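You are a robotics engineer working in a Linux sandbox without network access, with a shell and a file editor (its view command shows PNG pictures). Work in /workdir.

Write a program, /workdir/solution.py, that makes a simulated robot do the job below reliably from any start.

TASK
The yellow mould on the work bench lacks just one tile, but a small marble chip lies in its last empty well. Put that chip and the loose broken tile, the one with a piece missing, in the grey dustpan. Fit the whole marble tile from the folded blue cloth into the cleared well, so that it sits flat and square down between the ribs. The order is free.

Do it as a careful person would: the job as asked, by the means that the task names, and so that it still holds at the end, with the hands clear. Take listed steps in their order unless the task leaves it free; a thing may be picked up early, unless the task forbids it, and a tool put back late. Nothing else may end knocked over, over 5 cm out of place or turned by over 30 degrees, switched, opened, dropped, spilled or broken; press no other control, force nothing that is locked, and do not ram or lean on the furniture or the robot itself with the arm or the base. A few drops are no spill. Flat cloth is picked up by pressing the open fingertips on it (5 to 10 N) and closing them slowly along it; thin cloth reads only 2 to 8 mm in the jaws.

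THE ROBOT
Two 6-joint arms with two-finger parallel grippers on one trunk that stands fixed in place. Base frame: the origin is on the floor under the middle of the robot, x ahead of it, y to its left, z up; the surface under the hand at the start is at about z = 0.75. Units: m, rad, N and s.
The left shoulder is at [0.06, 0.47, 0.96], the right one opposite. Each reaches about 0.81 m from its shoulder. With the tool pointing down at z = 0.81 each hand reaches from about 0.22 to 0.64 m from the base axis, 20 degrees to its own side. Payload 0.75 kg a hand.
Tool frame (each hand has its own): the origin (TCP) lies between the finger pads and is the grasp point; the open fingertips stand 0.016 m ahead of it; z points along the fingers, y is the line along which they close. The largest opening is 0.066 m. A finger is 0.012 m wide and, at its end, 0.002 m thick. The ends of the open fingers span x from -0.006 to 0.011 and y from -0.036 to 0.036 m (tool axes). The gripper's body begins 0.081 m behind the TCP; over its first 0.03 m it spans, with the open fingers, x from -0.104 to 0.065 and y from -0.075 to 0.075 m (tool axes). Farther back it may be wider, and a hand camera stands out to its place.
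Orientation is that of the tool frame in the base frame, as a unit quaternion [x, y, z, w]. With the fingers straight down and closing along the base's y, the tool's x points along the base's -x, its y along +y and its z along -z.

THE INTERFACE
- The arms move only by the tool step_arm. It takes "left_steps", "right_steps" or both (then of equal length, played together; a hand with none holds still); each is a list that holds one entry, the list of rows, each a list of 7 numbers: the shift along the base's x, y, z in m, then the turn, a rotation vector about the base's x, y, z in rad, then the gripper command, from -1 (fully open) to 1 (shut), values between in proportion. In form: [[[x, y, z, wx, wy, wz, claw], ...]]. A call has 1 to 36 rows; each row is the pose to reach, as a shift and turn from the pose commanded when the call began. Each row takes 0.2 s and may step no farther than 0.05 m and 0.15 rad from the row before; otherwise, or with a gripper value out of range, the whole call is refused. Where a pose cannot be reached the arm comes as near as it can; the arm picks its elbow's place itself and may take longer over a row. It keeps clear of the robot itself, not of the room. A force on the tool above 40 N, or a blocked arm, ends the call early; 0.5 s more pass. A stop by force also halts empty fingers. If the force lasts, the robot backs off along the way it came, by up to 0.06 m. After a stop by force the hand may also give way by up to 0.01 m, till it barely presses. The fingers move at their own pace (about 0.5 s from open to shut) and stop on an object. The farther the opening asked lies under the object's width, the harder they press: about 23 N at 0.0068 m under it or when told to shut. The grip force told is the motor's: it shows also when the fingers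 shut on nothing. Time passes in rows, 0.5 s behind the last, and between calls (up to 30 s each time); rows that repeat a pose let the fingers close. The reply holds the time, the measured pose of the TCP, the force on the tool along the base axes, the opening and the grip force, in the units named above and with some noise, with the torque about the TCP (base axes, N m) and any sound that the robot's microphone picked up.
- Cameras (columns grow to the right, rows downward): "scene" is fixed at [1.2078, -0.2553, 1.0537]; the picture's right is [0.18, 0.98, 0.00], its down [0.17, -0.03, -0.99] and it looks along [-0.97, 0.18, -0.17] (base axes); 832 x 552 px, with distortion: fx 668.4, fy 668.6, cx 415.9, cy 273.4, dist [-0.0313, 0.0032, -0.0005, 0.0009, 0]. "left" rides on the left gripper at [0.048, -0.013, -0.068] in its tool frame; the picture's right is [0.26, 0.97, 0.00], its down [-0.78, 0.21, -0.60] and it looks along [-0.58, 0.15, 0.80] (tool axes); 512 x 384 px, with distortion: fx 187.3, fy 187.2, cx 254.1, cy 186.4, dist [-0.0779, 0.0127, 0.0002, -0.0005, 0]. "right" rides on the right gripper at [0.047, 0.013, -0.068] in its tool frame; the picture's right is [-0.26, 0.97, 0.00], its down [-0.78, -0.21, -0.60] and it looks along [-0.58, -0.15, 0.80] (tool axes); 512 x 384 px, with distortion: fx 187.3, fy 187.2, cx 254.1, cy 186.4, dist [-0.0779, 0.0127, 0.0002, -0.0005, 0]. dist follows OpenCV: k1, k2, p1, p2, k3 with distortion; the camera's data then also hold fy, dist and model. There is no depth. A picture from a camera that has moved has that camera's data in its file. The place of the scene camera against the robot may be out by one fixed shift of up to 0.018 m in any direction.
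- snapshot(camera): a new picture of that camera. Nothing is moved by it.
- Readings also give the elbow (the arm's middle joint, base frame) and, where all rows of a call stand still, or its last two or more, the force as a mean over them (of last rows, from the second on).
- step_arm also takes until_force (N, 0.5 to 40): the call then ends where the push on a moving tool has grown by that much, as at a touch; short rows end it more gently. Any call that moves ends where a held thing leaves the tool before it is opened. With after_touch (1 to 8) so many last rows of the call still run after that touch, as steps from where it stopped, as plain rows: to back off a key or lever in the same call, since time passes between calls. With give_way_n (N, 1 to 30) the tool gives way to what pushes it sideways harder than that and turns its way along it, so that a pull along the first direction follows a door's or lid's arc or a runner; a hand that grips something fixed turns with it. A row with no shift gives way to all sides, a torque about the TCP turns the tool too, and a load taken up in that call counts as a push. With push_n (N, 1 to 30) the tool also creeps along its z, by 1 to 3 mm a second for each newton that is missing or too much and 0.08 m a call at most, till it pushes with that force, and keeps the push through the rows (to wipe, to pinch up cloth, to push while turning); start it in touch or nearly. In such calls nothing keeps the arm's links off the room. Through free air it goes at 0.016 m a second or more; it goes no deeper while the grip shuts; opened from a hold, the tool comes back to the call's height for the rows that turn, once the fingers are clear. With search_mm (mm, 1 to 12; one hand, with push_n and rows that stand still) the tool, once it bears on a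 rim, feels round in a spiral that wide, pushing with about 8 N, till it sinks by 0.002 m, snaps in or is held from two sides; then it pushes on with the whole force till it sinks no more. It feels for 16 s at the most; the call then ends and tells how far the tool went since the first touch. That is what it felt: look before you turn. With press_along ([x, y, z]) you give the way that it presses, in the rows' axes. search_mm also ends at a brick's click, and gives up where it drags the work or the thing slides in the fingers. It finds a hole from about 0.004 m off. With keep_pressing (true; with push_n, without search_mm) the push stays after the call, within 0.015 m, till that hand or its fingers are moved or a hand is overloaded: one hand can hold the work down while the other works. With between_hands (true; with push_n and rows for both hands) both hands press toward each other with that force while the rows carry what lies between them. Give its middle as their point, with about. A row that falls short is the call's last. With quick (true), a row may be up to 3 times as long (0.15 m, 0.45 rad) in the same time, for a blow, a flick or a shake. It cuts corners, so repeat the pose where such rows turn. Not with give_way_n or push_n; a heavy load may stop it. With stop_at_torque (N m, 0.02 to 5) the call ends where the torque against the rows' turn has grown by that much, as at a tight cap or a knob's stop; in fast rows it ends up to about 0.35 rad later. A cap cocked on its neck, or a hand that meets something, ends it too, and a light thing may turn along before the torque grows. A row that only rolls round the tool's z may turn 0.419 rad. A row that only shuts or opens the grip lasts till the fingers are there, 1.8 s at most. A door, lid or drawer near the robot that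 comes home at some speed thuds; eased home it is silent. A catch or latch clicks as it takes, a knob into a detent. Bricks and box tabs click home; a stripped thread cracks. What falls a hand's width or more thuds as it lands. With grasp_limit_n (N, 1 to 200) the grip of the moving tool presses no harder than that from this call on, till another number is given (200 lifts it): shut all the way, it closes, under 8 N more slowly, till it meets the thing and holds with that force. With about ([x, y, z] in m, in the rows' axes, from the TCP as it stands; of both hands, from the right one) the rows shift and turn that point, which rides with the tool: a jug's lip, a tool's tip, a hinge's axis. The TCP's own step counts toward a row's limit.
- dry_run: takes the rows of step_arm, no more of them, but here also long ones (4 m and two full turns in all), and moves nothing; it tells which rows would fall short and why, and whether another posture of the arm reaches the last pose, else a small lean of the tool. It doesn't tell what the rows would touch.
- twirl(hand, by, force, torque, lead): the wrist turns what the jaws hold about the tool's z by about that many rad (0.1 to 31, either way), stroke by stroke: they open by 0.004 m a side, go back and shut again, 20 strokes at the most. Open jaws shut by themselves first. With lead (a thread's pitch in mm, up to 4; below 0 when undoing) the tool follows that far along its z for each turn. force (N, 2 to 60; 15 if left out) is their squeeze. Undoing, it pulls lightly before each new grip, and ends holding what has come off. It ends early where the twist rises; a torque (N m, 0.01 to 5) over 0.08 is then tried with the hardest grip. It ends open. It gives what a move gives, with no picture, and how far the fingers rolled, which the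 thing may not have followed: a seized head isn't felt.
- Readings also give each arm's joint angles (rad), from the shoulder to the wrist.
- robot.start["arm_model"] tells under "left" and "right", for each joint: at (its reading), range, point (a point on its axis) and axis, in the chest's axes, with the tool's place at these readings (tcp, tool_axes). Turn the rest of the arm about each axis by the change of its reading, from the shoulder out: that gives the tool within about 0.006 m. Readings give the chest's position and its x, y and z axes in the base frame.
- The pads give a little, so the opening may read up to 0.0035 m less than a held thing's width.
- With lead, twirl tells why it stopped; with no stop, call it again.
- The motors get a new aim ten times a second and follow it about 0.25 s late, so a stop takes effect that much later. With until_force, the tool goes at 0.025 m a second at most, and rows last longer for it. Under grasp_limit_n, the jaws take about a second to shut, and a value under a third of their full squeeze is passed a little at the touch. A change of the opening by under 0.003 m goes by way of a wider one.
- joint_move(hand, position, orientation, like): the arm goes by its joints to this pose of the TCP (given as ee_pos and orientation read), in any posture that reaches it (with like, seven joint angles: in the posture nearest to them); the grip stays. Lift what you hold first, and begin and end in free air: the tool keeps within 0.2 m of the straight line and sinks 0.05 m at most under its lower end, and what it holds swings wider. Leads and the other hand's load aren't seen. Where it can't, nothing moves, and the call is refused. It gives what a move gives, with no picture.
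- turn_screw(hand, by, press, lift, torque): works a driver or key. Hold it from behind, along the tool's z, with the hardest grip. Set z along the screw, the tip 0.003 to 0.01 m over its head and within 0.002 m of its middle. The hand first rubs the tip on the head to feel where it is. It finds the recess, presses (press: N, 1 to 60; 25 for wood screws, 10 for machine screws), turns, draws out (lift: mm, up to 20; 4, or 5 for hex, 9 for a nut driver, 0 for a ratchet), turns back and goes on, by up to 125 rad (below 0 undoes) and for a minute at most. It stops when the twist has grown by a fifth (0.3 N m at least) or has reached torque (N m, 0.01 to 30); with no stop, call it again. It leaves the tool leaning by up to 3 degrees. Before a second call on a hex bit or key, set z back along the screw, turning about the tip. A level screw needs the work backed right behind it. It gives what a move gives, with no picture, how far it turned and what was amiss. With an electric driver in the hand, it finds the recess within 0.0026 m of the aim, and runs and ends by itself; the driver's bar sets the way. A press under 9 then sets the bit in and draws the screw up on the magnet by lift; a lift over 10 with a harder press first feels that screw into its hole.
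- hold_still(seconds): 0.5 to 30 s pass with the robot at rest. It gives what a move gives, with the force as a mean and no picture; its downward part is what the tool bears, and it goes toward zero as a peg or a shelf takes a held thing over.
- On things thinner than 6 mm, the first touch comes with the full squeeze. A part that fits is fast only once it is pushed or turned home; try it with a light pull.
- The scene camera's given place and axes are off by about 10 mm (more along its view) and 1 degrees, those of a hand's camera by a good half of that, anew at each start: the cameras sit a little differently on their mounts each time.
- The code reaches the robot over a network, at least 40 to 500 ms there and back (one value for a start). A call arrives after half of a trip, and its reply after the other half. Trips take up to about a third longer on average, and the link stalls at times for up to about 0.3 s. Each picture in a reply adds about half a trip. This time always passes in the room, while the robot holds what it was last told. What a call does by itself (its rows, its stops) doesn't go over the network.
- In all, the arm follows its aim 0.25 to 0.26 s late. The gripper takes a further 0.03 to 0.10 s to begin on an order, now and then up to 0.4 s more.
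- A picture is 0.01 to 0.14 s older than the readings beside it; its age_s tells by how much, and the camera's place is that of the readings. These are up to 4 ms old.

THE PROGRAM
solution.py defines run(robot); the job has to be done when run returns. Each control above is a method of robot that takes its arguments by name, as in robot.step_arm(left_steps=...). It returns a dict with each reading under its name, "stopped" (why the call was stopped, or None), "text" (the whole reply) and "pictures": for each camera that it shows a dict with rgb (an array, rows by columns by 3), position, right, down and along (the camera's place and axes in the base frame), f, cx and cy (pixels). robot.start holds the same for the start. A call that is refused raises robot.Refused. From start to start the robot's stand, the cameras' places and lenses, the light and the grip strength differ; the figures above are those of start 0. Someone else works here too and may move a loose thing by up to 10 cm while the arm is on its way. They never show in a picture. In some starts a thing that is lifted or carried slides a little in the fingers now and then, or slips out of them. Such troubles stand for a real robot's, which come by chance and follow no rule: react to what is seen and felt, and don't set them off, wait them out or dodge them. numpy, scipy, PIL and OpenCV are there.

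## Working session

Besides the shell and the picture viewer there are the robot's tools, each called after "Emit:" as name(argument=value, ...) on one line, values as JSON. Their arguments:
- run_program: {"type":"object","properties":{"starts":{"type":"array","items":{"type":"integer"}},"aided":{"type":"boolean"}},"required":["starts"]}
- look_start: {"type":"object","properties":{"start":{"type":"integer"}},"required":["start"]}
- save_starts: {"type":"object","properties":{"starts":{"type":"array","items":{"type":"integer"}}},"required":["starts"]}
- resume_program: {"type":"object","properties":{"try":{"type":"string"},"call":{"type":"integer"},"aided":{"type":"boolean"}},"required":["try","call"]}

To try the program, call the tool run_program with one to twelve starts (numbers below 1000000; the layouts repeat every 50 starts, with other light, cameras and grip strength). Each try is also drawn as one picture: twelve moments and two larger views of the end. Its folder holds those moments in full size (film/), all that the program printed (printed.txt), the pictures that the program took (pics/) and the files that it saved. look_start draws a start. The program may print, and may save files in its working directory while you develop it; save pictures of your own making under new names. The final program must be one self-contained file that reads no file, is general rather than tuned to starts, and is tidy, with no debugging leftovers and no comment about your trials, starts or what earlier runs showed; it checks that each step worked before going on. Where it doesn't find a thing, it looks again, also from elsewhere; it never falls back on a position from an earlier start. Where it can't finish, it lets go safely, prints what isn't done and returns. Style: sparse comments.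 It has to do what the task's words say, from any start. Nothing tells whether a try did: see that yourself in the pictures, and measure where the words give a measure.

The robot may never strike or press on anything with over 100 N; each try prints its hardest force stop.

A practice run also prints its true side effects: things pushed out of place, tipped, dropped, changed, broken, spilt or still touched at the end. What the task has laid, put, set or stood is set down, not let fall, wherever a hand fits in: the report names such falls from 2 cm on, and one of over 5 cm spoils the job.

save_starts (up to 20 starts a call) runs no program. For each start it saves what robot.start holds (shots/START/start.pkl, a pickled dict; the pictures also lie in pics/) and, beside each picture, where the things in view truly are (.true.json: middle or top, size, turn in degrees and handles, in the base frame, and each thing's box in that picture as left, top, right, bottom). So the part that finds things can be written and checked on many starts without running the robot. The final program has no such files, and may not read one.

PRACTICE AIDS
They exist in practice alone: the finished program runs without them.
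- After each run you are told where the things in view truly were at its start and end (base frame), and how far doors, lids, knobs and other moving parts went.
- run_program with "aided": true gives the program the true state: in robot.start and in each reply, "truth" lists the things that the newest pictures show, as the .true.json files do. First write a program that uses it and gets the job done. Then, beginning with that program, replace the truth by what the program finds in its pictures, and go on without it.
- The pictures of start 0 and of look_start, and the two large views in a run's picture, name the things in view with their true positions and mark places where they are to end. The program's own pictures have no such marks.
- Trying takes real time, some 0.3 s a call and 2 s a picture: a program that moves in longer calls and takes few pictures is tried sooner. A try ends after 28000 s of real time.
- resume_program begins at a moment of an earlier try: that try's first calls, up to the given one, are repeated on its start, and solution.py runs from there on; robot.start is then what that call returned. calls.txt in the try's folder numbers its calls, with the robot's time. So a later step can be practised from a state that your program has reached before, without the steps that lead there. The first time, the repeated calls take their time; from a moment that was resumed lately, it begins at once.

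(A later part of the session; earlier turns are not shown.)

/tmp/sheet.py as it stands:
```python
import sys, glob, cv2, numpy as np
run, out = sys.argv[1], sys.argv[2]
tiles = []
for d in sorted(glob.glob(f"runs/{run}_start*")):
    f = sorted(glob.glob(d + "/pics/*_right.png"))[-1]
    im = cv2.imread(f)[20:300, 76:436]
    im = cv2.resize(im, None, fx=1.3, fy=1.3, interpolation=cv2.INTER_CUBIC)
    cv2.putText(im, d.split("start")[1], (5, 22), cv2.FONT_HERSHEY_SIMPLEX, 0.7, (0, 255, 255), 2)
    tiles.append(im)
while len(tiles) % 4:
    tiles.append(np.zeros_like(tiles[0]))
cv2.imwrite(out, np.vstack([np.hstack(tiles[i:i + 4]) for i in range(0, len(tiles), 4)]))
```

Emit:
run_program(starts=[121,124,125,126,127,128,129,130,131,132,133,134])

```text
start 121: the program ran to its end; ended at 269 s after 126 calls; force stops 0; side effects: none; picture: runs/033_start121/film.png
truly, at the start (base frame, m): broken tile middle [0.395, 0.175, 0.753], turned -90.0 degrees; dustpan top [0.52, 0.28, 0.755], turned 0.0 degrees; marble chip middle [0.427, -0.032, 0.755], turned -90.0 degrees; marble tile middle [0.45, -0.41, 0.773], turned -90.0 degrees; first row third well top [0.427, -0.032, 0.753], turned 90.0 degrees; marble tile middle [0.427, -0.134, 0.756], turned -90.0 degrees; marble tile middle [0.427, -0.083, 0.756], turned -90.0 degrees; marble tile middle [0.478, -0.134, 0.756], turned -90.0 degrees; marble tile middle [0.479, -0.083, 0.756], turned -180.0 degrees; marble tile middle [0.478, -0.032, 0.756], turned -90.0 degrees; marble tile middle [0.427, 0.019, 0.756], turned -90.0 degrees; marble tile middle [0.53, -0.134, 0.756], turned 180.0 degrees; marble tile middle [0.529, -0.083, 0.756], turned -90.0 degrees; marble tile middle [0.478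, 0.019, 0.756], turned 180.0 degrees; marble tile middle [0.529, -0.032, 0.756], turned -90.0 degrees; marble tile middle [0.427, 0.07, 0.756], turned 90.0 degrees
truly, at the end (base frame, m): broken tile middle [0.539, 0.296, 0.757], turned -110.0 degrees; dustpan top [0.52, 0.28, 0.755], turned 0.0 degrees; marble chip middle [0.525, 0.235, 0.756], turned -4.0 degrees; marble tile middle [0.428, -0.032, 0.756], turned 0.0 degrees; first row third well top [0.428, -0.032, 0.753], turned 90.0 degrees; folded cleaning cloth middle [0.452, -0.439, 0.76], turned -90.0 degrees; dustpan middle [0.482, 0.28, 0.782], turned 0.0 degrees; marble tile middle [0.428, -0.134, 0.756], turned -90.0 degrees; marble tile middle [0.479, -0.134, 0.756], turned -90.0 degrees; marble tile middle [0.427, 0.121, 0.756], turned -180.0 degrees; kitchen scale tare button middle [0.634, -0.305, 0.769], slid to -0.0 (shut 0.0, open 0.002); marble tile middle [0.428, -0.083, 0.756], turned -90.0 degrees; marble tile middle [0.478, 0.121, 0.756], turned 90.0 degrees; marble tile middle [0.53, -0.134, 0.756], turned -180.0 degrees; marble tile middle [0.479, -0.083, 0.756], turned -180.0 degrees; marble tile middle [0.427, 0.07, 0.756], turned 90.0 degrees
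truly, parts that move: kitchen scale tare button slides from 0 (shut) to 2 (open) mm: -0 at the start, -0 to -0 on the way, -0 at the end
tile: the right arm stopped: stopped in row 12 (right hand): the held thing left the tool; the commanded pose is now the measured one

start 124: the program ran to its end; ended at 189 s after 118 calls; force stops 0; side effects: none; picture: runs/033_start124/film.png
truly, at the start (base frame, m): broken tile middle [0.295, 0.225, 0.753], turned -90.0 degrees; dustpan top [0.42, 0.33, 0.755], turned 0.0 degrees; marble chip middle [0.327, 0.018, 0.755], turned -90.0 degrees; marble tile middle [0.35, -0.36, 0.773], turned -90.0 degrees; first row third well top [0.327, 0.018, 0.753], turned 90.0 degrees; marble tile middle [0.327, 0.171, 0.756], turned 180.0 degrees; marble tile middle [0.378, 0.171, 0.756], turned 90.0 degrees; marble tile middle [0.43, 0.171, 0.756], turned 0.0 degrees; marble tile middle [0.327, 0.12, 0.756], turned 90.0 degrees; marble tile middle [0.379, 0.12, 0.756], turned 90.0 degrees; dustpan middle [0.382, 0.33, 0.782], turned 0.0 degrees; marble tile middle [0.327, -0.084, 0.756], turned -90.0 degrees; marble tile middle [0.43, 0.12, 0.756], turned 180.0 degrees; marble tile middle [0.327, -0.033, 0.756], turned -90.0 degrees; marble tile middle [0.48, 0.171, 0.756], turned 180.0 degrees; marble tile middle [0.378, -0.084, 0.756], turned -90.0 degrees
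truly, at the end (base frame, m): broken tile middle [0.444, 0.35, 0.757], turned -108.0 degrees; dustpan top [0.42, 0.33, 0.755], turned 0.0 degrees; marble chip middle [0.431, 0.283, 0.756], turned -10.0 degrees; marble tile middle [0.327, 0.018, 0.756], turned -90.0 degrees; first row third well top [0.328, 0.018, 0.753], turned 90.0 degrees; folded cleaning cloth middle [0.35, -0.39, 0.76], turned -90.0 degrees; dustpan middle [0.382, 0.33, 0.782], turned 0.0 degrees; marble tile middle [0.327, 0.171, 0.756], turned -180.0 degrees; marble tile middle [0.378, 0.171, 0.756], turned 90.0 degrees; kitchen scale tare button middle [0.534, -0.255, 0.769], slid to -0.0 (shut 0.0, open 0.002); marble tile middle [0.43, 0.171, 0.756], turned 0.0 degrees; marble tile middle [0.48, 0.171, 0.756], turned -180.0 degrees; marble tile middle [0.327, 0.12, 0.756], turned 90.0 degrees; marble tile middle [0.379, 0.12, 0.756], turned 90.0 degrees; mosaic sample board middle [0.595, -0.405, 0.756], turned -90.0 degrees; marble tile middle [0.43, 0.12, 0.756], turned -180.0 degrees
truly, parts that move: kitchen scale tare button slides from 0 (shut) to 2 (open) mm: -0 at the start, -0 to -0 on the way, -0 at the end

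start 125: the program ran to its end; ended at 210 s after 122 calls; force stops 0; side effects: none; picture: runs/033_start125/film.png
truly, at the start (base frame, m): broken tile middle [0.295, 0.175, 0.753], turned -90.0 degrees; dustpan top [0.42, 0.28, 0.755], turned 0.0 degrees; marble chip middle [0.327, -0.032, 0.755], turned -90.0 degrees; marble tile middle [0.35, -0.41, 0.773], turned -90.0 degrees; first row third well top [0.327, -0.032, 0.753], turned 90.0 degrees; marble tile middle [0.327, -0.134, 0.756], turned -90.0 degrees; marble tile middle [0.378, -0.134, 0.756], turned -90.0 degrees; marble tile middle [0.327, -0.083, 0.756], turned -90.0 degrees; marble tile middle [0.379, -0.083, 0.756], turned -180.0 degrees; marble tile middle [0.43, -0.134, 0.756], turned 180.0 degrees; marble tile middle [0.429, -0.083, 0.756], turned -90.0 degrees; marble tile middle [0.378, -0.032, 0.756], turned -90.0 degrees; marble tile middle [0.327, 0.121, 0.756], turned 180.0 degrees; marble tile middle [0.327, 0.07, 0.756], turned 90.0 degrees; marble tile middle [0.429, -0.032, 0.756], turned -90.0 degrees; marble tile middle [0.481, -0.134, 0.756], turned 180.0 degrees
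truly, at the end (base frame, m): broken tile middle [0.441, 0.299, 0.757], turned -115.0 degrees; dustpan top [0.42, 0.28, 0.755], turned 0.0 degrees; marble chip middle [0.429, 0.232, 0.756], turned -20.0 degrees; marble tile middle [0.328, -0.033, 0.756], turned -90.0 degrees; first row third well top [0.328, -0.032, 0.753], turned 90.0 degrees; folded cleaning cloth middle [0.35, -0.44, 0.76], turned -90.0 degrees; dustpan middle [0.382, 0.28, 0.782], turned 0.0 degrees; kitchen scale tare button middle [0.534, -0.305, 0.769], slid to -0.0 (shut 0.0, open 0.002); marble tile middle [0.328, -0.134, 0.756], turned -90.0 degrees; marble tile middle [0.379, -0.134, 0.756], turned -90.0 degrees; marble tile middle [0.43, -0.134, 0.756], turned 180.0 degrees; marble tile middle [0.328, 0.121, 0.756], turned -180.0 degrees; marble tile middle [0.379, 0.121, 0.756], turned 90.0 degrees; marble tile middle [0.43, 0.121, 0.756], turned 0.0 degrees; marble tile middle [0.481, -0.134, 0.756], turned -180.0 degrees; mosaic sample board middle [0.595, -0.455, 0.756], turned -90.0 degrees
truly, parts that move: kitchen scale tare button slides from 0 (shut) to 2 (open) mm: -0 at the start, -0 to -0 on the way, -0 at the end

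start 126: the program ran to its end; ended at 243 s after 139 calls; force stops 0; side effects: none; picture: runs/033_start126/film.png
truly, at the start (base frame, m): broken tile middle [0.395, 0.175, 0.753], turned -90.0 degrees; dustpan top [0.52, 0.28, 0.755], turned 0.0 degrees; marble chip middle [0.427, -0.032, 0.755], turned -90.0 degrees; marble tile middle [0.45, -0.41, 0.773], turned -90.0 degrees; first row third well top [0.427, -0.032, 0.753], turned 90.0 degrees; marble tile middle [0.427, -0.083, 0.756], turned -90.0 degrees; marble tile middle [0.427, -0.134, 0.756], turned -90.0 degrees; marble tile middle [0.427, 0.121, 0.756], turned 180.0 degrees; marble tile middle [0.427, 0.07, 0.756], turned 90.0 degrees; marble tile middle [0.428, 0.019, 0.756], turned -90.0 degrees; marble tile middle [0.479, -0.083, 0.756], turned 180.0 degrees; marble tile middle [0.478, -0.134, 0.756], turned -90.0 degrees; marble tile middle [0.478, -0.032, 0.756], turned -90.0 degrees; marble tile middle [0.478, 0.121, 0.756], turned 90.0 degrees; marble tile middle [0.479, 0.07, 0.756], turned 90.0 degrees; marble tile middle [0.478, 0.019, 0.756], turned 180.0 degrees
truly, at the end (base frame, m): broken tile middle [0.543, 0.297, 0.757], turned -110.0 degrees; dustpan top [0.519, 0.277, 0.755], turned 0.0 degrees; marble chip middle [0.527, 0.232, 0.756], turned -11.0 degrees; marble tile middle [0.432, -0.032, 0.756], turned -180.0 degrees; first row third well top [0.432, -0.033, 0.753], turned 90.0 degrees; folded cleaning cloth middle [0.45, -0.441, 0.76], turned -90.0 degrees; dustpan middle [0.482, 0.277, 0.782], turned 0.0 degrees; marble tile middle [0.432, -0.135, 0.756], turned -90.0 degrees; marble tile middle [0.431, 0.12, 0.756], turned -180.0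 degrees; marble tile middle [0.483, -0.135, 0.756], turned -90.0 degrees; marble tile middle [0.482, 0.12, 0.756], turned 90.0 degrees; marble tile middle [0.432, -0.084, 0.756], turned -90.0 degrees; kitchen scale tare button middle [0.634, -0.305, 0.769], slid to -0.0 (shut 0.0, open 0.002); marble tile middle [0.534, -0.134, 0.756], turned -180.0 degrees; marble tile middle [0.431, 0.069, 0.756], turned 90.0 degrees; marble tile middle [0.533, 0.121, 0.756], turned 0.0 degrees
truly, parts that move: kitchen scale tare button slides from 0 (shut) to 2 (open) mm: -0 at the start, -0 to -0 on the way, -0 at the end
tile: the right arm stopped: stopped in row 31 (right hand): the held thing left the tool; the commanded pose is now the measured one

start 127: the program ran to its end; ended at 208 s after 104 calls; force stops 0; side effects: none; picture: runs/033_start127/film.png
truly, at the start (base frame, m): broken tile middle [0.345, 0.125, 0.753], turned -90.0 degrees; dustpan top [0.47, 0.23, 0.755], turned 0.0 degrees; marble chip middle [0.377, -0.082, 0.755], turned -90.0 degrees; marble tile middle [0.4, -0.46, 0.773], turned -90.0 degrees; first row third well top [0.377, -0.082, 0.753], turned 90.0 degrees; marble tile middle [0.377, 0.071, 0.756], turned 180.0 degrees; marble tile middle [0.377, 0.02, 0.756], turned 90.0 degrees; marble tile middle [0.428, 0.071, 0.756], turned 90.0 degrees; marble tile middle [0.429, 0.02, 0.756], turned 90.0 degrees; marble tile middle [0.377, -0.031, 0.756], turned -90.0 degrees; marble tile middle [0.428, -0.031, 0.756], turned 180.0 degrees; marble tile middle [0.48, 0.071, 0.756], turned 0.0 degrees; marble tile middle [0.48, 0.02, 0.756], turned 180.0 degrees; marble tile middle [0.48, -0.031, 0.756], turned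 0.0 degrees; marble tile middle [0.428, -0.082, 0.756], turned -90.0 degrees; marble tile middle [0.377, -0.184, 0.756], turned -90.0 degrees
truly, at the end (base frame, m): broken tile middle [0.489, 0.248, 0.757], turned -115.0 degrees; dustpan top [0.471, 0.231, 0.755], turned 0.0 degrees; marble chip middle [0.477, 0.184, 0.756], turned -21.0 degrees; marble tile middle [0.377, -0.082, 0.756], turned -90.0 degrees; first row third well top [0.377, -0.082, 0.753], turned 90.0 degrees; folded cleaning cloth middle [0.4, -0.492, 0.76], turned -90.0 degrees; marble tile middle [0.377, -0.184, 0.756], turned -90.0 degrees; dustpan middle [0.433, 0.231, 0.782], turned 0.0 degrees; marble tile middle [0.428, -0.184, 0.756], turned -90.0 degrees; kitchen scale tare button middle [0.584, -0.355, 0.769], slid to -0.0 (shut 0.0, open 0.002); marble tile middle [0.48, -0.184, 0.756], turned 180.0 degrees; marble tile middle [0.377, -0.133, 0.756], turned -90.0 degrees; marble tile middle [0.429, -0.133, 0.756], turned 180.0 degrees; marble tile middle [0.531, -0.184, 0.756], turned 180.0 degrees; marble tile middle [0.479, -0.133, 0.756], turned -90.0 degrees; marble tile middle [0.377, 0.071, 0.756], turned 180.0 degrees
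truly, parts that move: kitchen scale tare button slides from 0 (shut) to 2 (open) mm: -0 at the start, -0 to -0 on the way, -0 at the end

start 128: the program ran to its end; ended at 219 s after 125 calls; force stops 0; side effects: none; picture: runs/033_start128/film.png
truly, at the start (base frame, m): broken tile middle [0.345, 0.175, 0.753], turned -90.0 degrees; dustpan top [0.47, 0.28, 0.755], turned 0.0 degrees; marble chip middle [0.377, -0.032, 0.755], turned -90.0 degrees; marble tile middle [0.4, -0.41, 0.773], turned -90.0 degrees; first row third well top [0.377, -0.032, 0.753], turned 90.0 degrees; marble tile middle [0.377, -0.134, 0.756], turned -90.0 degrees; marble tile middle [0.377, -0.083, 0.756], turned -90.0 degrees; marble tile middle [0.428, -0.134, 0.756], turned -90.0 degrees; marble tile middle [0.429, -0.083, 0.756], turned 180.0 degrees; marble tile middle [0.428, -0.032, 0.756], turned -90.0 degrees; marble tile middle [0.378, 0.019, 0.756], turned -90.0 degrees; marble tile middle [0.48, -0.134, 0.756], turned 180.0 degrees; marble tile middle [0.479, -0.083, 0.756], turned -90.0 degrees; marble tile middle [0.377, 0.07, 0.756], turned 90.0 degrees; marble tile middle [0.428, 0.019, 0.756], turned 180.0 degrees; marble tile middle [0.377, 0.121, 0.756], turned 180.0 degrees
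truly, at the end (base frame, m): broken tile middle [0.493, 0.3, 0.757], turned -111.0 degrees; dustpan top [0.47, 0.28, 0.755], turned 0.0 degrees; marble chip middle [0.479, 0.233, 0.756], turned -12.0 degrees; marble tile middle [0.377, -0.031, 0.756], turned -90.0 degrees; first row third well top [0.378, -0.031, 0.753], turned 90.0 degrees; folded cleaning cloth middle [0.4, -0.441, 0.76], turned -90.0 degrees; dustpan middle [0.432, 0.28, 0.782], turned 0.0 degrees; marble tile middle [0.378, -0.133, 0.756], turned -90.0 degrees; marble tile middle [0.378, 0.122, 0.756], turned 180.0 degrees; marble tile middle [0.429, -0.133, 0.756], turned -90.0 degrees; kitchen scale tare button middle [0.584, -0.305, 0.769], slid to -0.0 (shut 0.0, open 0.002); marble tile middle [0.429, 0.122, 0.756], turned 90.0 degrees; marble tile middle [0.48, -0.133, 0.756], turned 180.0 degrees; marble tile middle [0.378, -0.082, 0.756], turned -90.0 degrees; marble tile middle [0.48, 0.121, 0.756], turned 0.0 degrees; marble tile middle [0.378, 0.071, 0.756], turned 90.0 degrees
truly, parts that move: kitchen scale tare button slides from 0 (shut) to 2 (open) mm: -0 at the start, -0 to -0 on the way, -0 at the end

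start 129: the program ran to its end; ended at 180 s after 106 calls; force stops 0; side effects: none; picture: runs/033_start129/film.png
truly, at the start (base frame, m): broken tile middle [0.295, 0.175, 0.753], turned -90.0 degrees; dustpan top [0.42, 0.28, 0.755], turned 0.0 degrees; marble chip middle [0.327, -0.032, 0.755], turned -90.0 degrees; marble tile middle [0.35, -0.41, 0.773], turned -90.0 degrees; first row third well top [0.327, -0.032, 0.753], turned 90.0 degrees; marble tile middle [0.327, 0.121, 0.756], turned 180.0 degrees; marble tile middle [0.327, 0.07, 0.756], turned 90.0 degrees; marble tile middle [0.378, 0.121, 0.756], turned 90.0 degrees; marble tile middle [0.327, -0.083, 0.756], turned -90.0 degrees; marble tile middle [0.327, -0.134, 0.756], turned -90.0 degrees; marble tile middle [0.379, 0.07, 0.756], turned 90.0 degrees; marble tile middle [0.379, -0.083, 0.756], turned 180.0 degrees; marble tile middle [0.378, -0.134, 0.756], turned -90.0 degrees; marble tile middle [0.328, 0.019, 0.756], turned -90.0 degrees; marble tile middle [0.378, -0.032, 0.756], turned -90.0 degrees; marble tile middle [0.43, 0.121, 0.756], turned 0.0 degrees
truly, at the end (base frame, m): broken tile middle [0.437, 0.303, 0.757], turned -112.0 degrees; dustpan top [0.42, 0.28, 0.755], turned 0.0 degrees; marble chip middle [0.431, 0.233, 0.756], turned -20.0 degrees; marble tile middle [0.328, -0.032, 0.756], turned -90.0 degrees; first row third well top [0.328, -0.032, 0.753], turned 90.0 degrees; folded cleaning cloth middle [0.35, -0.44, 0.76], turned -90.0 degrees; dustpan middle [0.382, 0.28, 0.782], turned 0.0 degrees; kitchen scale tare button middle [0.534, -0.305, 0.769], slid to -0.0 (shut 0.0, open 0.002); marble tile middle [0.327, -0.134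, 0.756], turned -90.0 degrees; marble tile middle [0.378, -0.134, 0.756], turned -90.0 degrees; marble tile middle [0.43, -0.134, 0.756], turned 180.0 degrees; marble tile middle [0.327, 0.121, 0.756], turned 180.0 degrees; marble tile middle [0.378, 0.121, 0.756], turned 90.0 degrees; marble tile middle [0.43, 0.121, 0.756], turned 0.0 degrees; marble tile middle [0.481, -0.134, 0.756], turned 180.0 degrees; marble tile middle [0.327, -0.083, 0.756], turned -90.0 degrees
truly, parts that move: kitchen scale tare button slides from 0 (shut) to 2 (open) mm: -0 at the start, -0 to -0 on the way, -0 at the end

start 130: the program ran to its end; ended at 224 s after 120 calls; force stops 0; side effects: none; picture: runs/033_start130/film.png
truly, at the start (base frame, m): broken tile middle [0.395, 0.175, 0.753], turned -90.0 degrees; dustpan top [0.52, 0.28, 0.755], turned 0.0 degrees; marble chip middle [0.427, -0.032, 0.755], turned -90.0 degrees; marble tile middle [0.45, -0.41, 0.773], turned -90.0 degrees; first row third well top [0.427, -0.032, 0.753], turned 90.0 degrees; marble tile middle [0.427, 0.121, 0.756], turned 180.0 degrees; marble tile middle [0.478, 0.121, 0.756], turned 90.0 degrees; marble tile middle [0.427, 0.07, 0.756], turned 90.0 degrees; marble tile middle [0.427, -0.134, 0.756], turned -90.0 degrees; marble tile middle [0.427, -0.083, 0.756], turned -90.0 degrees; marble tile middle [0.479, 0.07, 0.756], turned 90.0 degrees; dustpan middle [0.482, 0.28, 0.782], turned 0.0 degrees; marble tile middle [0.478, -0.134, 0.756], turned -90.0 degrees; marble tile middle [0.53, 0.121, 0.756], turned 0.0 degrees; marble tile middle [0.479, -0.083, 0.756], turned -180.0 degrees; marble tile middle [0.427, 0.019, 0.756], turned -90.0 degrees
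truly, at the end (base frame, m): broken tile middle [0.54, 0.301, 0.757], turned -110.0 degrees; dustpan top [0.52, 0.28, 0.755], turned 0.0 degrees; marble chip middle [0.524, 0.23, 0.756], turned -15.0 degrees; marble tile middle [0.428, -0.033, 0.756], turned -90.0 degrees; first row third well top [0.428, -0.033, 0.753], turned 90.0 degrees; folded cleaning cloth middle [0.45, -0.441, 0.76], turned -90.0 degrees; dustpan middle [0.482, 0.28, 0.782], turned 0.0 degrees; marble tile middle [0.428, -0.135, 0.756], turned -90.0 degrees; marble tile middle [0.427, 0.12, 0.756], turned -180.0 degrees; marble tile middle [0.479, -0.135, 0.756], turned -90.0 degrees; marble tile middle [0.478, 0.12, 0.756], turned 90.0 degrees; kitchen scale tare button middle [0.634, -0.305, 0.769], slid to -0.0 (shut 0.0, open 0.002); marble tile middle [0.428, -0.085, 0.756], turned -90.0 degrees; marble tile middle [0.53, -0.135, 0.756], turned -180.0 degrees; marble tile middle [0.427, 0.069, 0.756], turned 90.0 degrees; marble tile middle [0.479, -0.084, 0.756], turned -180.0 degrees
truly, parts that move: kitchen scale tare button slides from 0 (shut) to 2 (open) mm: -0 at the start, -0 to -0 on the way, -0 at the end

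start 131: the program ran to its end; ended at 200 s after 106 calls; force stops 0; side effects: none; picture: runs/033_start131/film.png
truly, at the start (base frame, m): broken tile middle [0.345, 0.125, 0.753], turned -90.0 degrees; dustpan top [0.47, 0.23, 0.755], turned 0.0 degrees; marble chip middle [0.377, -0.082, 0.755], turned -90.0 degrees; marble tile middle [0.4, -0.46, 0.773], turned -90.0 degrees; first row third well top [0.377, -0.082, 0.753], turned 90.0 degrees; marble tile middle [0.377, 0.02, 0.756], turned 90.0 degrees; marble tile middle [0.377, 0.071, 0.756], turned 180.0 degrees; marble tile middle [0.377, -0.031, 0.756], turned -90.0 degrees; marble tile middle [0.428, 0.071, 0.756], turned 90.0 degrees; marble tile middle [0.429, 0.02, 0.756], turned 90.0 degrees; marble tile middle [0.377, -0.184, 0.756], turned -90.0 degrees; marble tile middle [0.428, -0.031, 0.756], turned 180.0 degrees; marble tile middle [0.377, -0.133, 0.756], turned -90.0 degrees; marble tile middle [0.428, -0.184, 0.756], turned -90.0 degrees; marble tile middle [0.428, -0.133, 0.756], turned 180.0 degrees; marble tile middle [0.428, -0.082, 0.756], turned -90.0 degrees
truly, at the end (base frame, m): broken tile middle [0.489, 0.249, 0.757], turned -117.0 degrees; dustpan top [0.47, 0.23, 0.755], turned 0.0 degrees; marble chip middle [0.475, 0.186, 0.756], turned -12.0 degrees; marble tile middle [0.377, -0.083, 0.756], turned -90.0 degrees; first row third well top [0.377, -0.082, 0.753], turned 90.0 degrees; folded cleaning cloth middle [0.4, -0.49, 0.76], turned -90.0 degrees; marble tile middle [0.377, -0.184, 0.756], turned -90.0 degrees; dustpan middle [0.432, 0.23, 0.782], turned 0.0 degrees; marble tile middle [0.428, -0.184, 0.756], turned -90.0 degrees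; marble tile middle [0.48, -0.184, 0.756], turned 180.0 degrees; marble tile middle [0.377, -0.133, 0.756], turned -90.0 degrees; kitchen scale tare button middle [0.584, -0.355, 0.769], slid to -0.0 (shut 0.0, open 0.002); marble tile middle [0.428, -0.133, 0.756], turned 180.0 degrees; marble tile middle [0.53, -0.184, 0.756], turned 180.0 degrees; marble tile middle [0.479, -0.133, 0.756], turned -90.0 degrees; marble tile middle [0.428, -0.082, 0.756], turned -90.0 degrees
truly, parts that move: kitchen scale tare button slides from 0 (shut) to 2 (open) mm: -0 at the start, -0 to -0 on the way, -0 at the end

start 132: the program ran to its end; ended at 194 s after 104 calls; force stops 0; side effects: none; picture: runs/033_start132/film.png
truly, at the start (base frame, m): broken tile middle [0.345, 0.175, 0.753], turned -90.0 degrees; dustpan top [0.47, 0.28, 0.755], turned 0.0 degrees; marble chip middle [0.377, -0.032, 0.755], turned -90.0 degrees; marble tile middle [0.4, -0.41, 0.773], turned -90.0 degrees; first row third well top [0.377, -0.032, 0.753], turned 90.0 degrees; marble tile middle [0.377, -0.134, 0.756], turned -90.0 degrees; marble tile middle [0.377, -0.083, 0.756], turned -90.0 degrees; marble tile middle [0.377, 0.121, 0.756], turned 180.0 degrees; marble tile middle [0.428, -0.134, 0.756], turned -90.0 degrees; marble tile middle [0.377, 0.07, 0.756], turned 90.0 degrees; marble tile middle [0.429, -0.083, 0.756], turned 180.0 degrees; marble tile middle [0.428, 0.121, 0.756], turned 90.0 degrees; marble tile middle [0.429, 0.07, 0.756], turned 90.0 degrees; marble tile middle [0.378, 0.019, 0.756], turned -90.0 degrees; marble tile middle [0.428, -0.032, 0.756], turned -90.0 degrees; marble tile middle [0.48, -0.134, 0.756], turned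 180.0 degrees
truly, at the end (base frame, m): broken tile middle [0.488, 0.299, 0.757], turned -111.0 degrees; dustpan top [0.469, 0.277, 0.755], turned 0.0 degrees; marble chip middle [0.478, 0.231, 0.756], turned -17.0 degrees; marble tile middle [0.378, -0.032, 0.756], turned -90.0 degrees; first row third well top [0.377, -0.032, 0.753], turned 90.0 degrees; folded cleaning cloth middle [0.4, -0.44, 0.76], turned -90.0 degrees; dustpan middle [0.431, 0.277, 0.782], turned 0.0 degrees; marble tile middle [0.377, -0.134, 0.756], turned -90.0 degrees; marble tile middle [0.428, -0.134, 0.756], turned -90.0 degrees; kitchen scale tare button middle [0.584, -0.305, 0.769], slid to -0.0 (shut 0.0, open 0.002); marble tile middle [0.377, 0.121, 0.756], turned 180.0 degrees; marble tile middle [0.48, -0.134, 0.756], turned 180.0 degrees; marble tile middle [0.428, 0.121, 0.756], turned 90.0 degrees; marble tile middle [0.377, -0.083, 0.756], turned -90.0 degrees; marble tile middle [0.429, -0.083, 0.756], turned 180.0 degrees; marble tile middle [0.48, 0.121, 0.756], turned 0.0 degrees
truly, parts that move: kitchen scale tare button slides from 0 (shut) to 2 (open) mm: -0 at the start, -0 to -0 on the way, -0 at the end

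start 133: the program ran to its end; ended at 241 s after 123 calls; force stops 0; side effects: none; picture: runs/033_start133/film.png
truly, at the start (base frame, m): broken tile middle [0.395, 0.175, 0.753], turned -90.0 degrees; dustpan top [0.52, 0.28, 0.755], turned 0.0 degrees; marble chip middle [0.427, -0.032, 0.755], turned -90.0 degrees; marble tile middle [0.45, -0.41, 0.773], turned -90.0 degrees; first row third well top [0.427, -0.032, 0.753], turned 90.0 degrees; marble tile middle [0.427, -0.134, 0.756], turned -90.0 degrees; marble tile middle [0.427, 0.07, 0.756], turned 90.0 degrees; marble tile middle [0.427, 0.121, 0.756], turned 180.0 degrees; marble tile middle [0.427, -0.083, 0.756], turned -90.0 degrees; marble tile middle [0.428, 0.019, 0.756], turned -90.0 degrees; marble tile middle [0.478, -0.134, 0.756], turned -90.0 degrees; marble tile middle [0.479, 0.07, 0.756], turned 90.0 degrees; marble tile middle [0.478, 0.121, 0.756], turned 90.0 degrees; marble tile middle [0.479, -0.083, 0.756], turned 180.0 degrees; marble tile middle [0.478, 0.019, 0.756], turned 180.0 degrees; marble tile middle [0.478, -0.032, 0.756], turned -90.0 degrees
truly, at the end (base frame, m): broken tile middle [0.541, 0.299, 0.757], turned -111.0 degrees; dustpan top [0.52, 0.28, 0.755], turned 0.0 degrees; marble chip middle [0.525, 0.235, 0.756], turned -8.0 degrees; marble tile middle [0.428, -0.032, 0.756], turned 0.0 degrees; first row third well top [0.428, -0.032, 0.753], turned 90.0 degrees; folded cleaning cloth middle [0.45, -0.44, 0.76], turned -90.0 degrees; dustpan middle [0.482, 0.28, 0.782], turned 0.0 degrees; marble tile middle [0.427, -0.134, 0.756], turned -90.0 degrees; marble tile middle [0.427, 0.121, 0.756], turned 180.0 degrees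; marble tile middle [0.478, -0.134, 0.756], turned -90.0 degrees; marble tile middle [0.478, 0.121, 0.756], turned 90.0 degrees; kitchen scale tare button middle [0.634, -0.305, 0.769], slid to -0.0 (shut 0.0, open 0.002); marble tile middle [0.428, -0.083, 0.756], turned -90.0 degrees; marble tile middle [0.53, -0.134, 0.756], turned 180.0 degrees; marble tile middle [0.427, 0.07, 0.756], turned 90.0 degrees; marble tile middle [0.478, -0.083, 0.756], turned 180.0 degrees
truly, parts that move: kitchen scale tare button slides from 0 (shut) to 2 (open) mm: -0 at the start, -0 to -0 on the way, -0 at the end

start 134: the program ran to its end; ended at 275 s after 146 calls; force stops 0; side effects: none; picture: runs/033_start134/film.png
truly, at the start (base frame, m): broken tile middle [0.345, 0.125, 0.753], turned -90.0 degrees; dustpan top [0.47, 0.23, 0.755], turned 0.0 degrees; marble chip middle [0.377, -0.082, 0.755], turned -90.0 degrees; marble tile middle [0.4, -0.46, 0.773], turned -90.0 degrees; first row third well top [0.377, -0.082, 0.753], turned 90.0 degrees; marble tile middle [0.377, -0.184, 0.756], turned -90.0 degrees; marble tile middle [0.428, -0.184, 0.756], turned -90.0 degrees; marble tile middle [0.377, 0.071, 0.756], turned 180.0 degrees; marble tile middle [0.48, -0.184, 0.756], turned 180.0 degrees; marble tile middle [0.377, -0.133, 0.756], turned -90.0 degrees; marble tile middle [0.377, 0.02, 0.756], turned 90.0 degrees; marble tile middle [0.428, -0.133, 0.756], turned 180.0 degrees; marble tile middle [0.428, 0.071, 0.756], turned 90.0 degrees; marble tile middle [0.479, -0.133, 0.756], turned -90.0 degrees; marble tile middle [0.53, -0.184, 0.756], turned 180.0 degrees; marble tile middle [0.377, -0.031, 0.756], turned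 -90.0 degrees
truly, at the end (base frame, m): broken tile middle [0.491, 0.248, 0.757], turned -116.0 degrees; dustpan top [0.47, 0.23, 0.755], turned 0.0 degrees; marble chip middle [0.473, 0.183, 0.756], turned -18.0 degrees; marble tile middle [0.377, -0.082, 0.756], turned -91.0 degrees; first row third well top [0.377, -0.082, 0.753], turned 90.0 degrees; folded cleaning cloth middle [0.4, -0.49, 0.76], turned -90.0 degrees; dustpan middle [0.432, 0.23, 0.782], turned 0.0 degrees; marble tile middle [0.377, -0.184, 0.756], turned -90.0 degrees; marble tile middle [0.428, -0.184, 0.756], turned -90.0 degrees; marble tile middle [0.48, -0.184, 0.756], turned 180.0 degrees; marble tile middle [0.377, -0.133, 0.756], turned -90.0 degrees; kitchen scale tare button middle [0.584, -0.355, 0.769], slid to -0.0 (shut 0.0, open 0.002); marble tile middle [0.428, -0.133, 0.756], turned 180.0 degrees; marble tile middle [0.53, -0.184, 0.756], turned 180.0 degrees; marble tile middle [0.479, -0.133, 0.756], turned -90.0 degrees; marble tile middle [0.377, 0.071, 0.756], turned 180.0 degrees
truly, parts that move: kitchen scale tare button slides from 0 (shut) to 2 (open) mm: -0 at the start, -0 to -0 on the way, -0 at the end
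broken tile: the left arm stopped: stopped in row 12 (left hand): the held thing left the tool; the commanded pose is now the measured one
broken tile: the left arm stopped: stopped in row 12 (left hand): the held thing left the tool; the commanded pose is now the measured one
```

```bash
cd /workdir && python3 /tmp/sheet.py 033 /workdir/sheet_033.png
```

```text
(no output)
```

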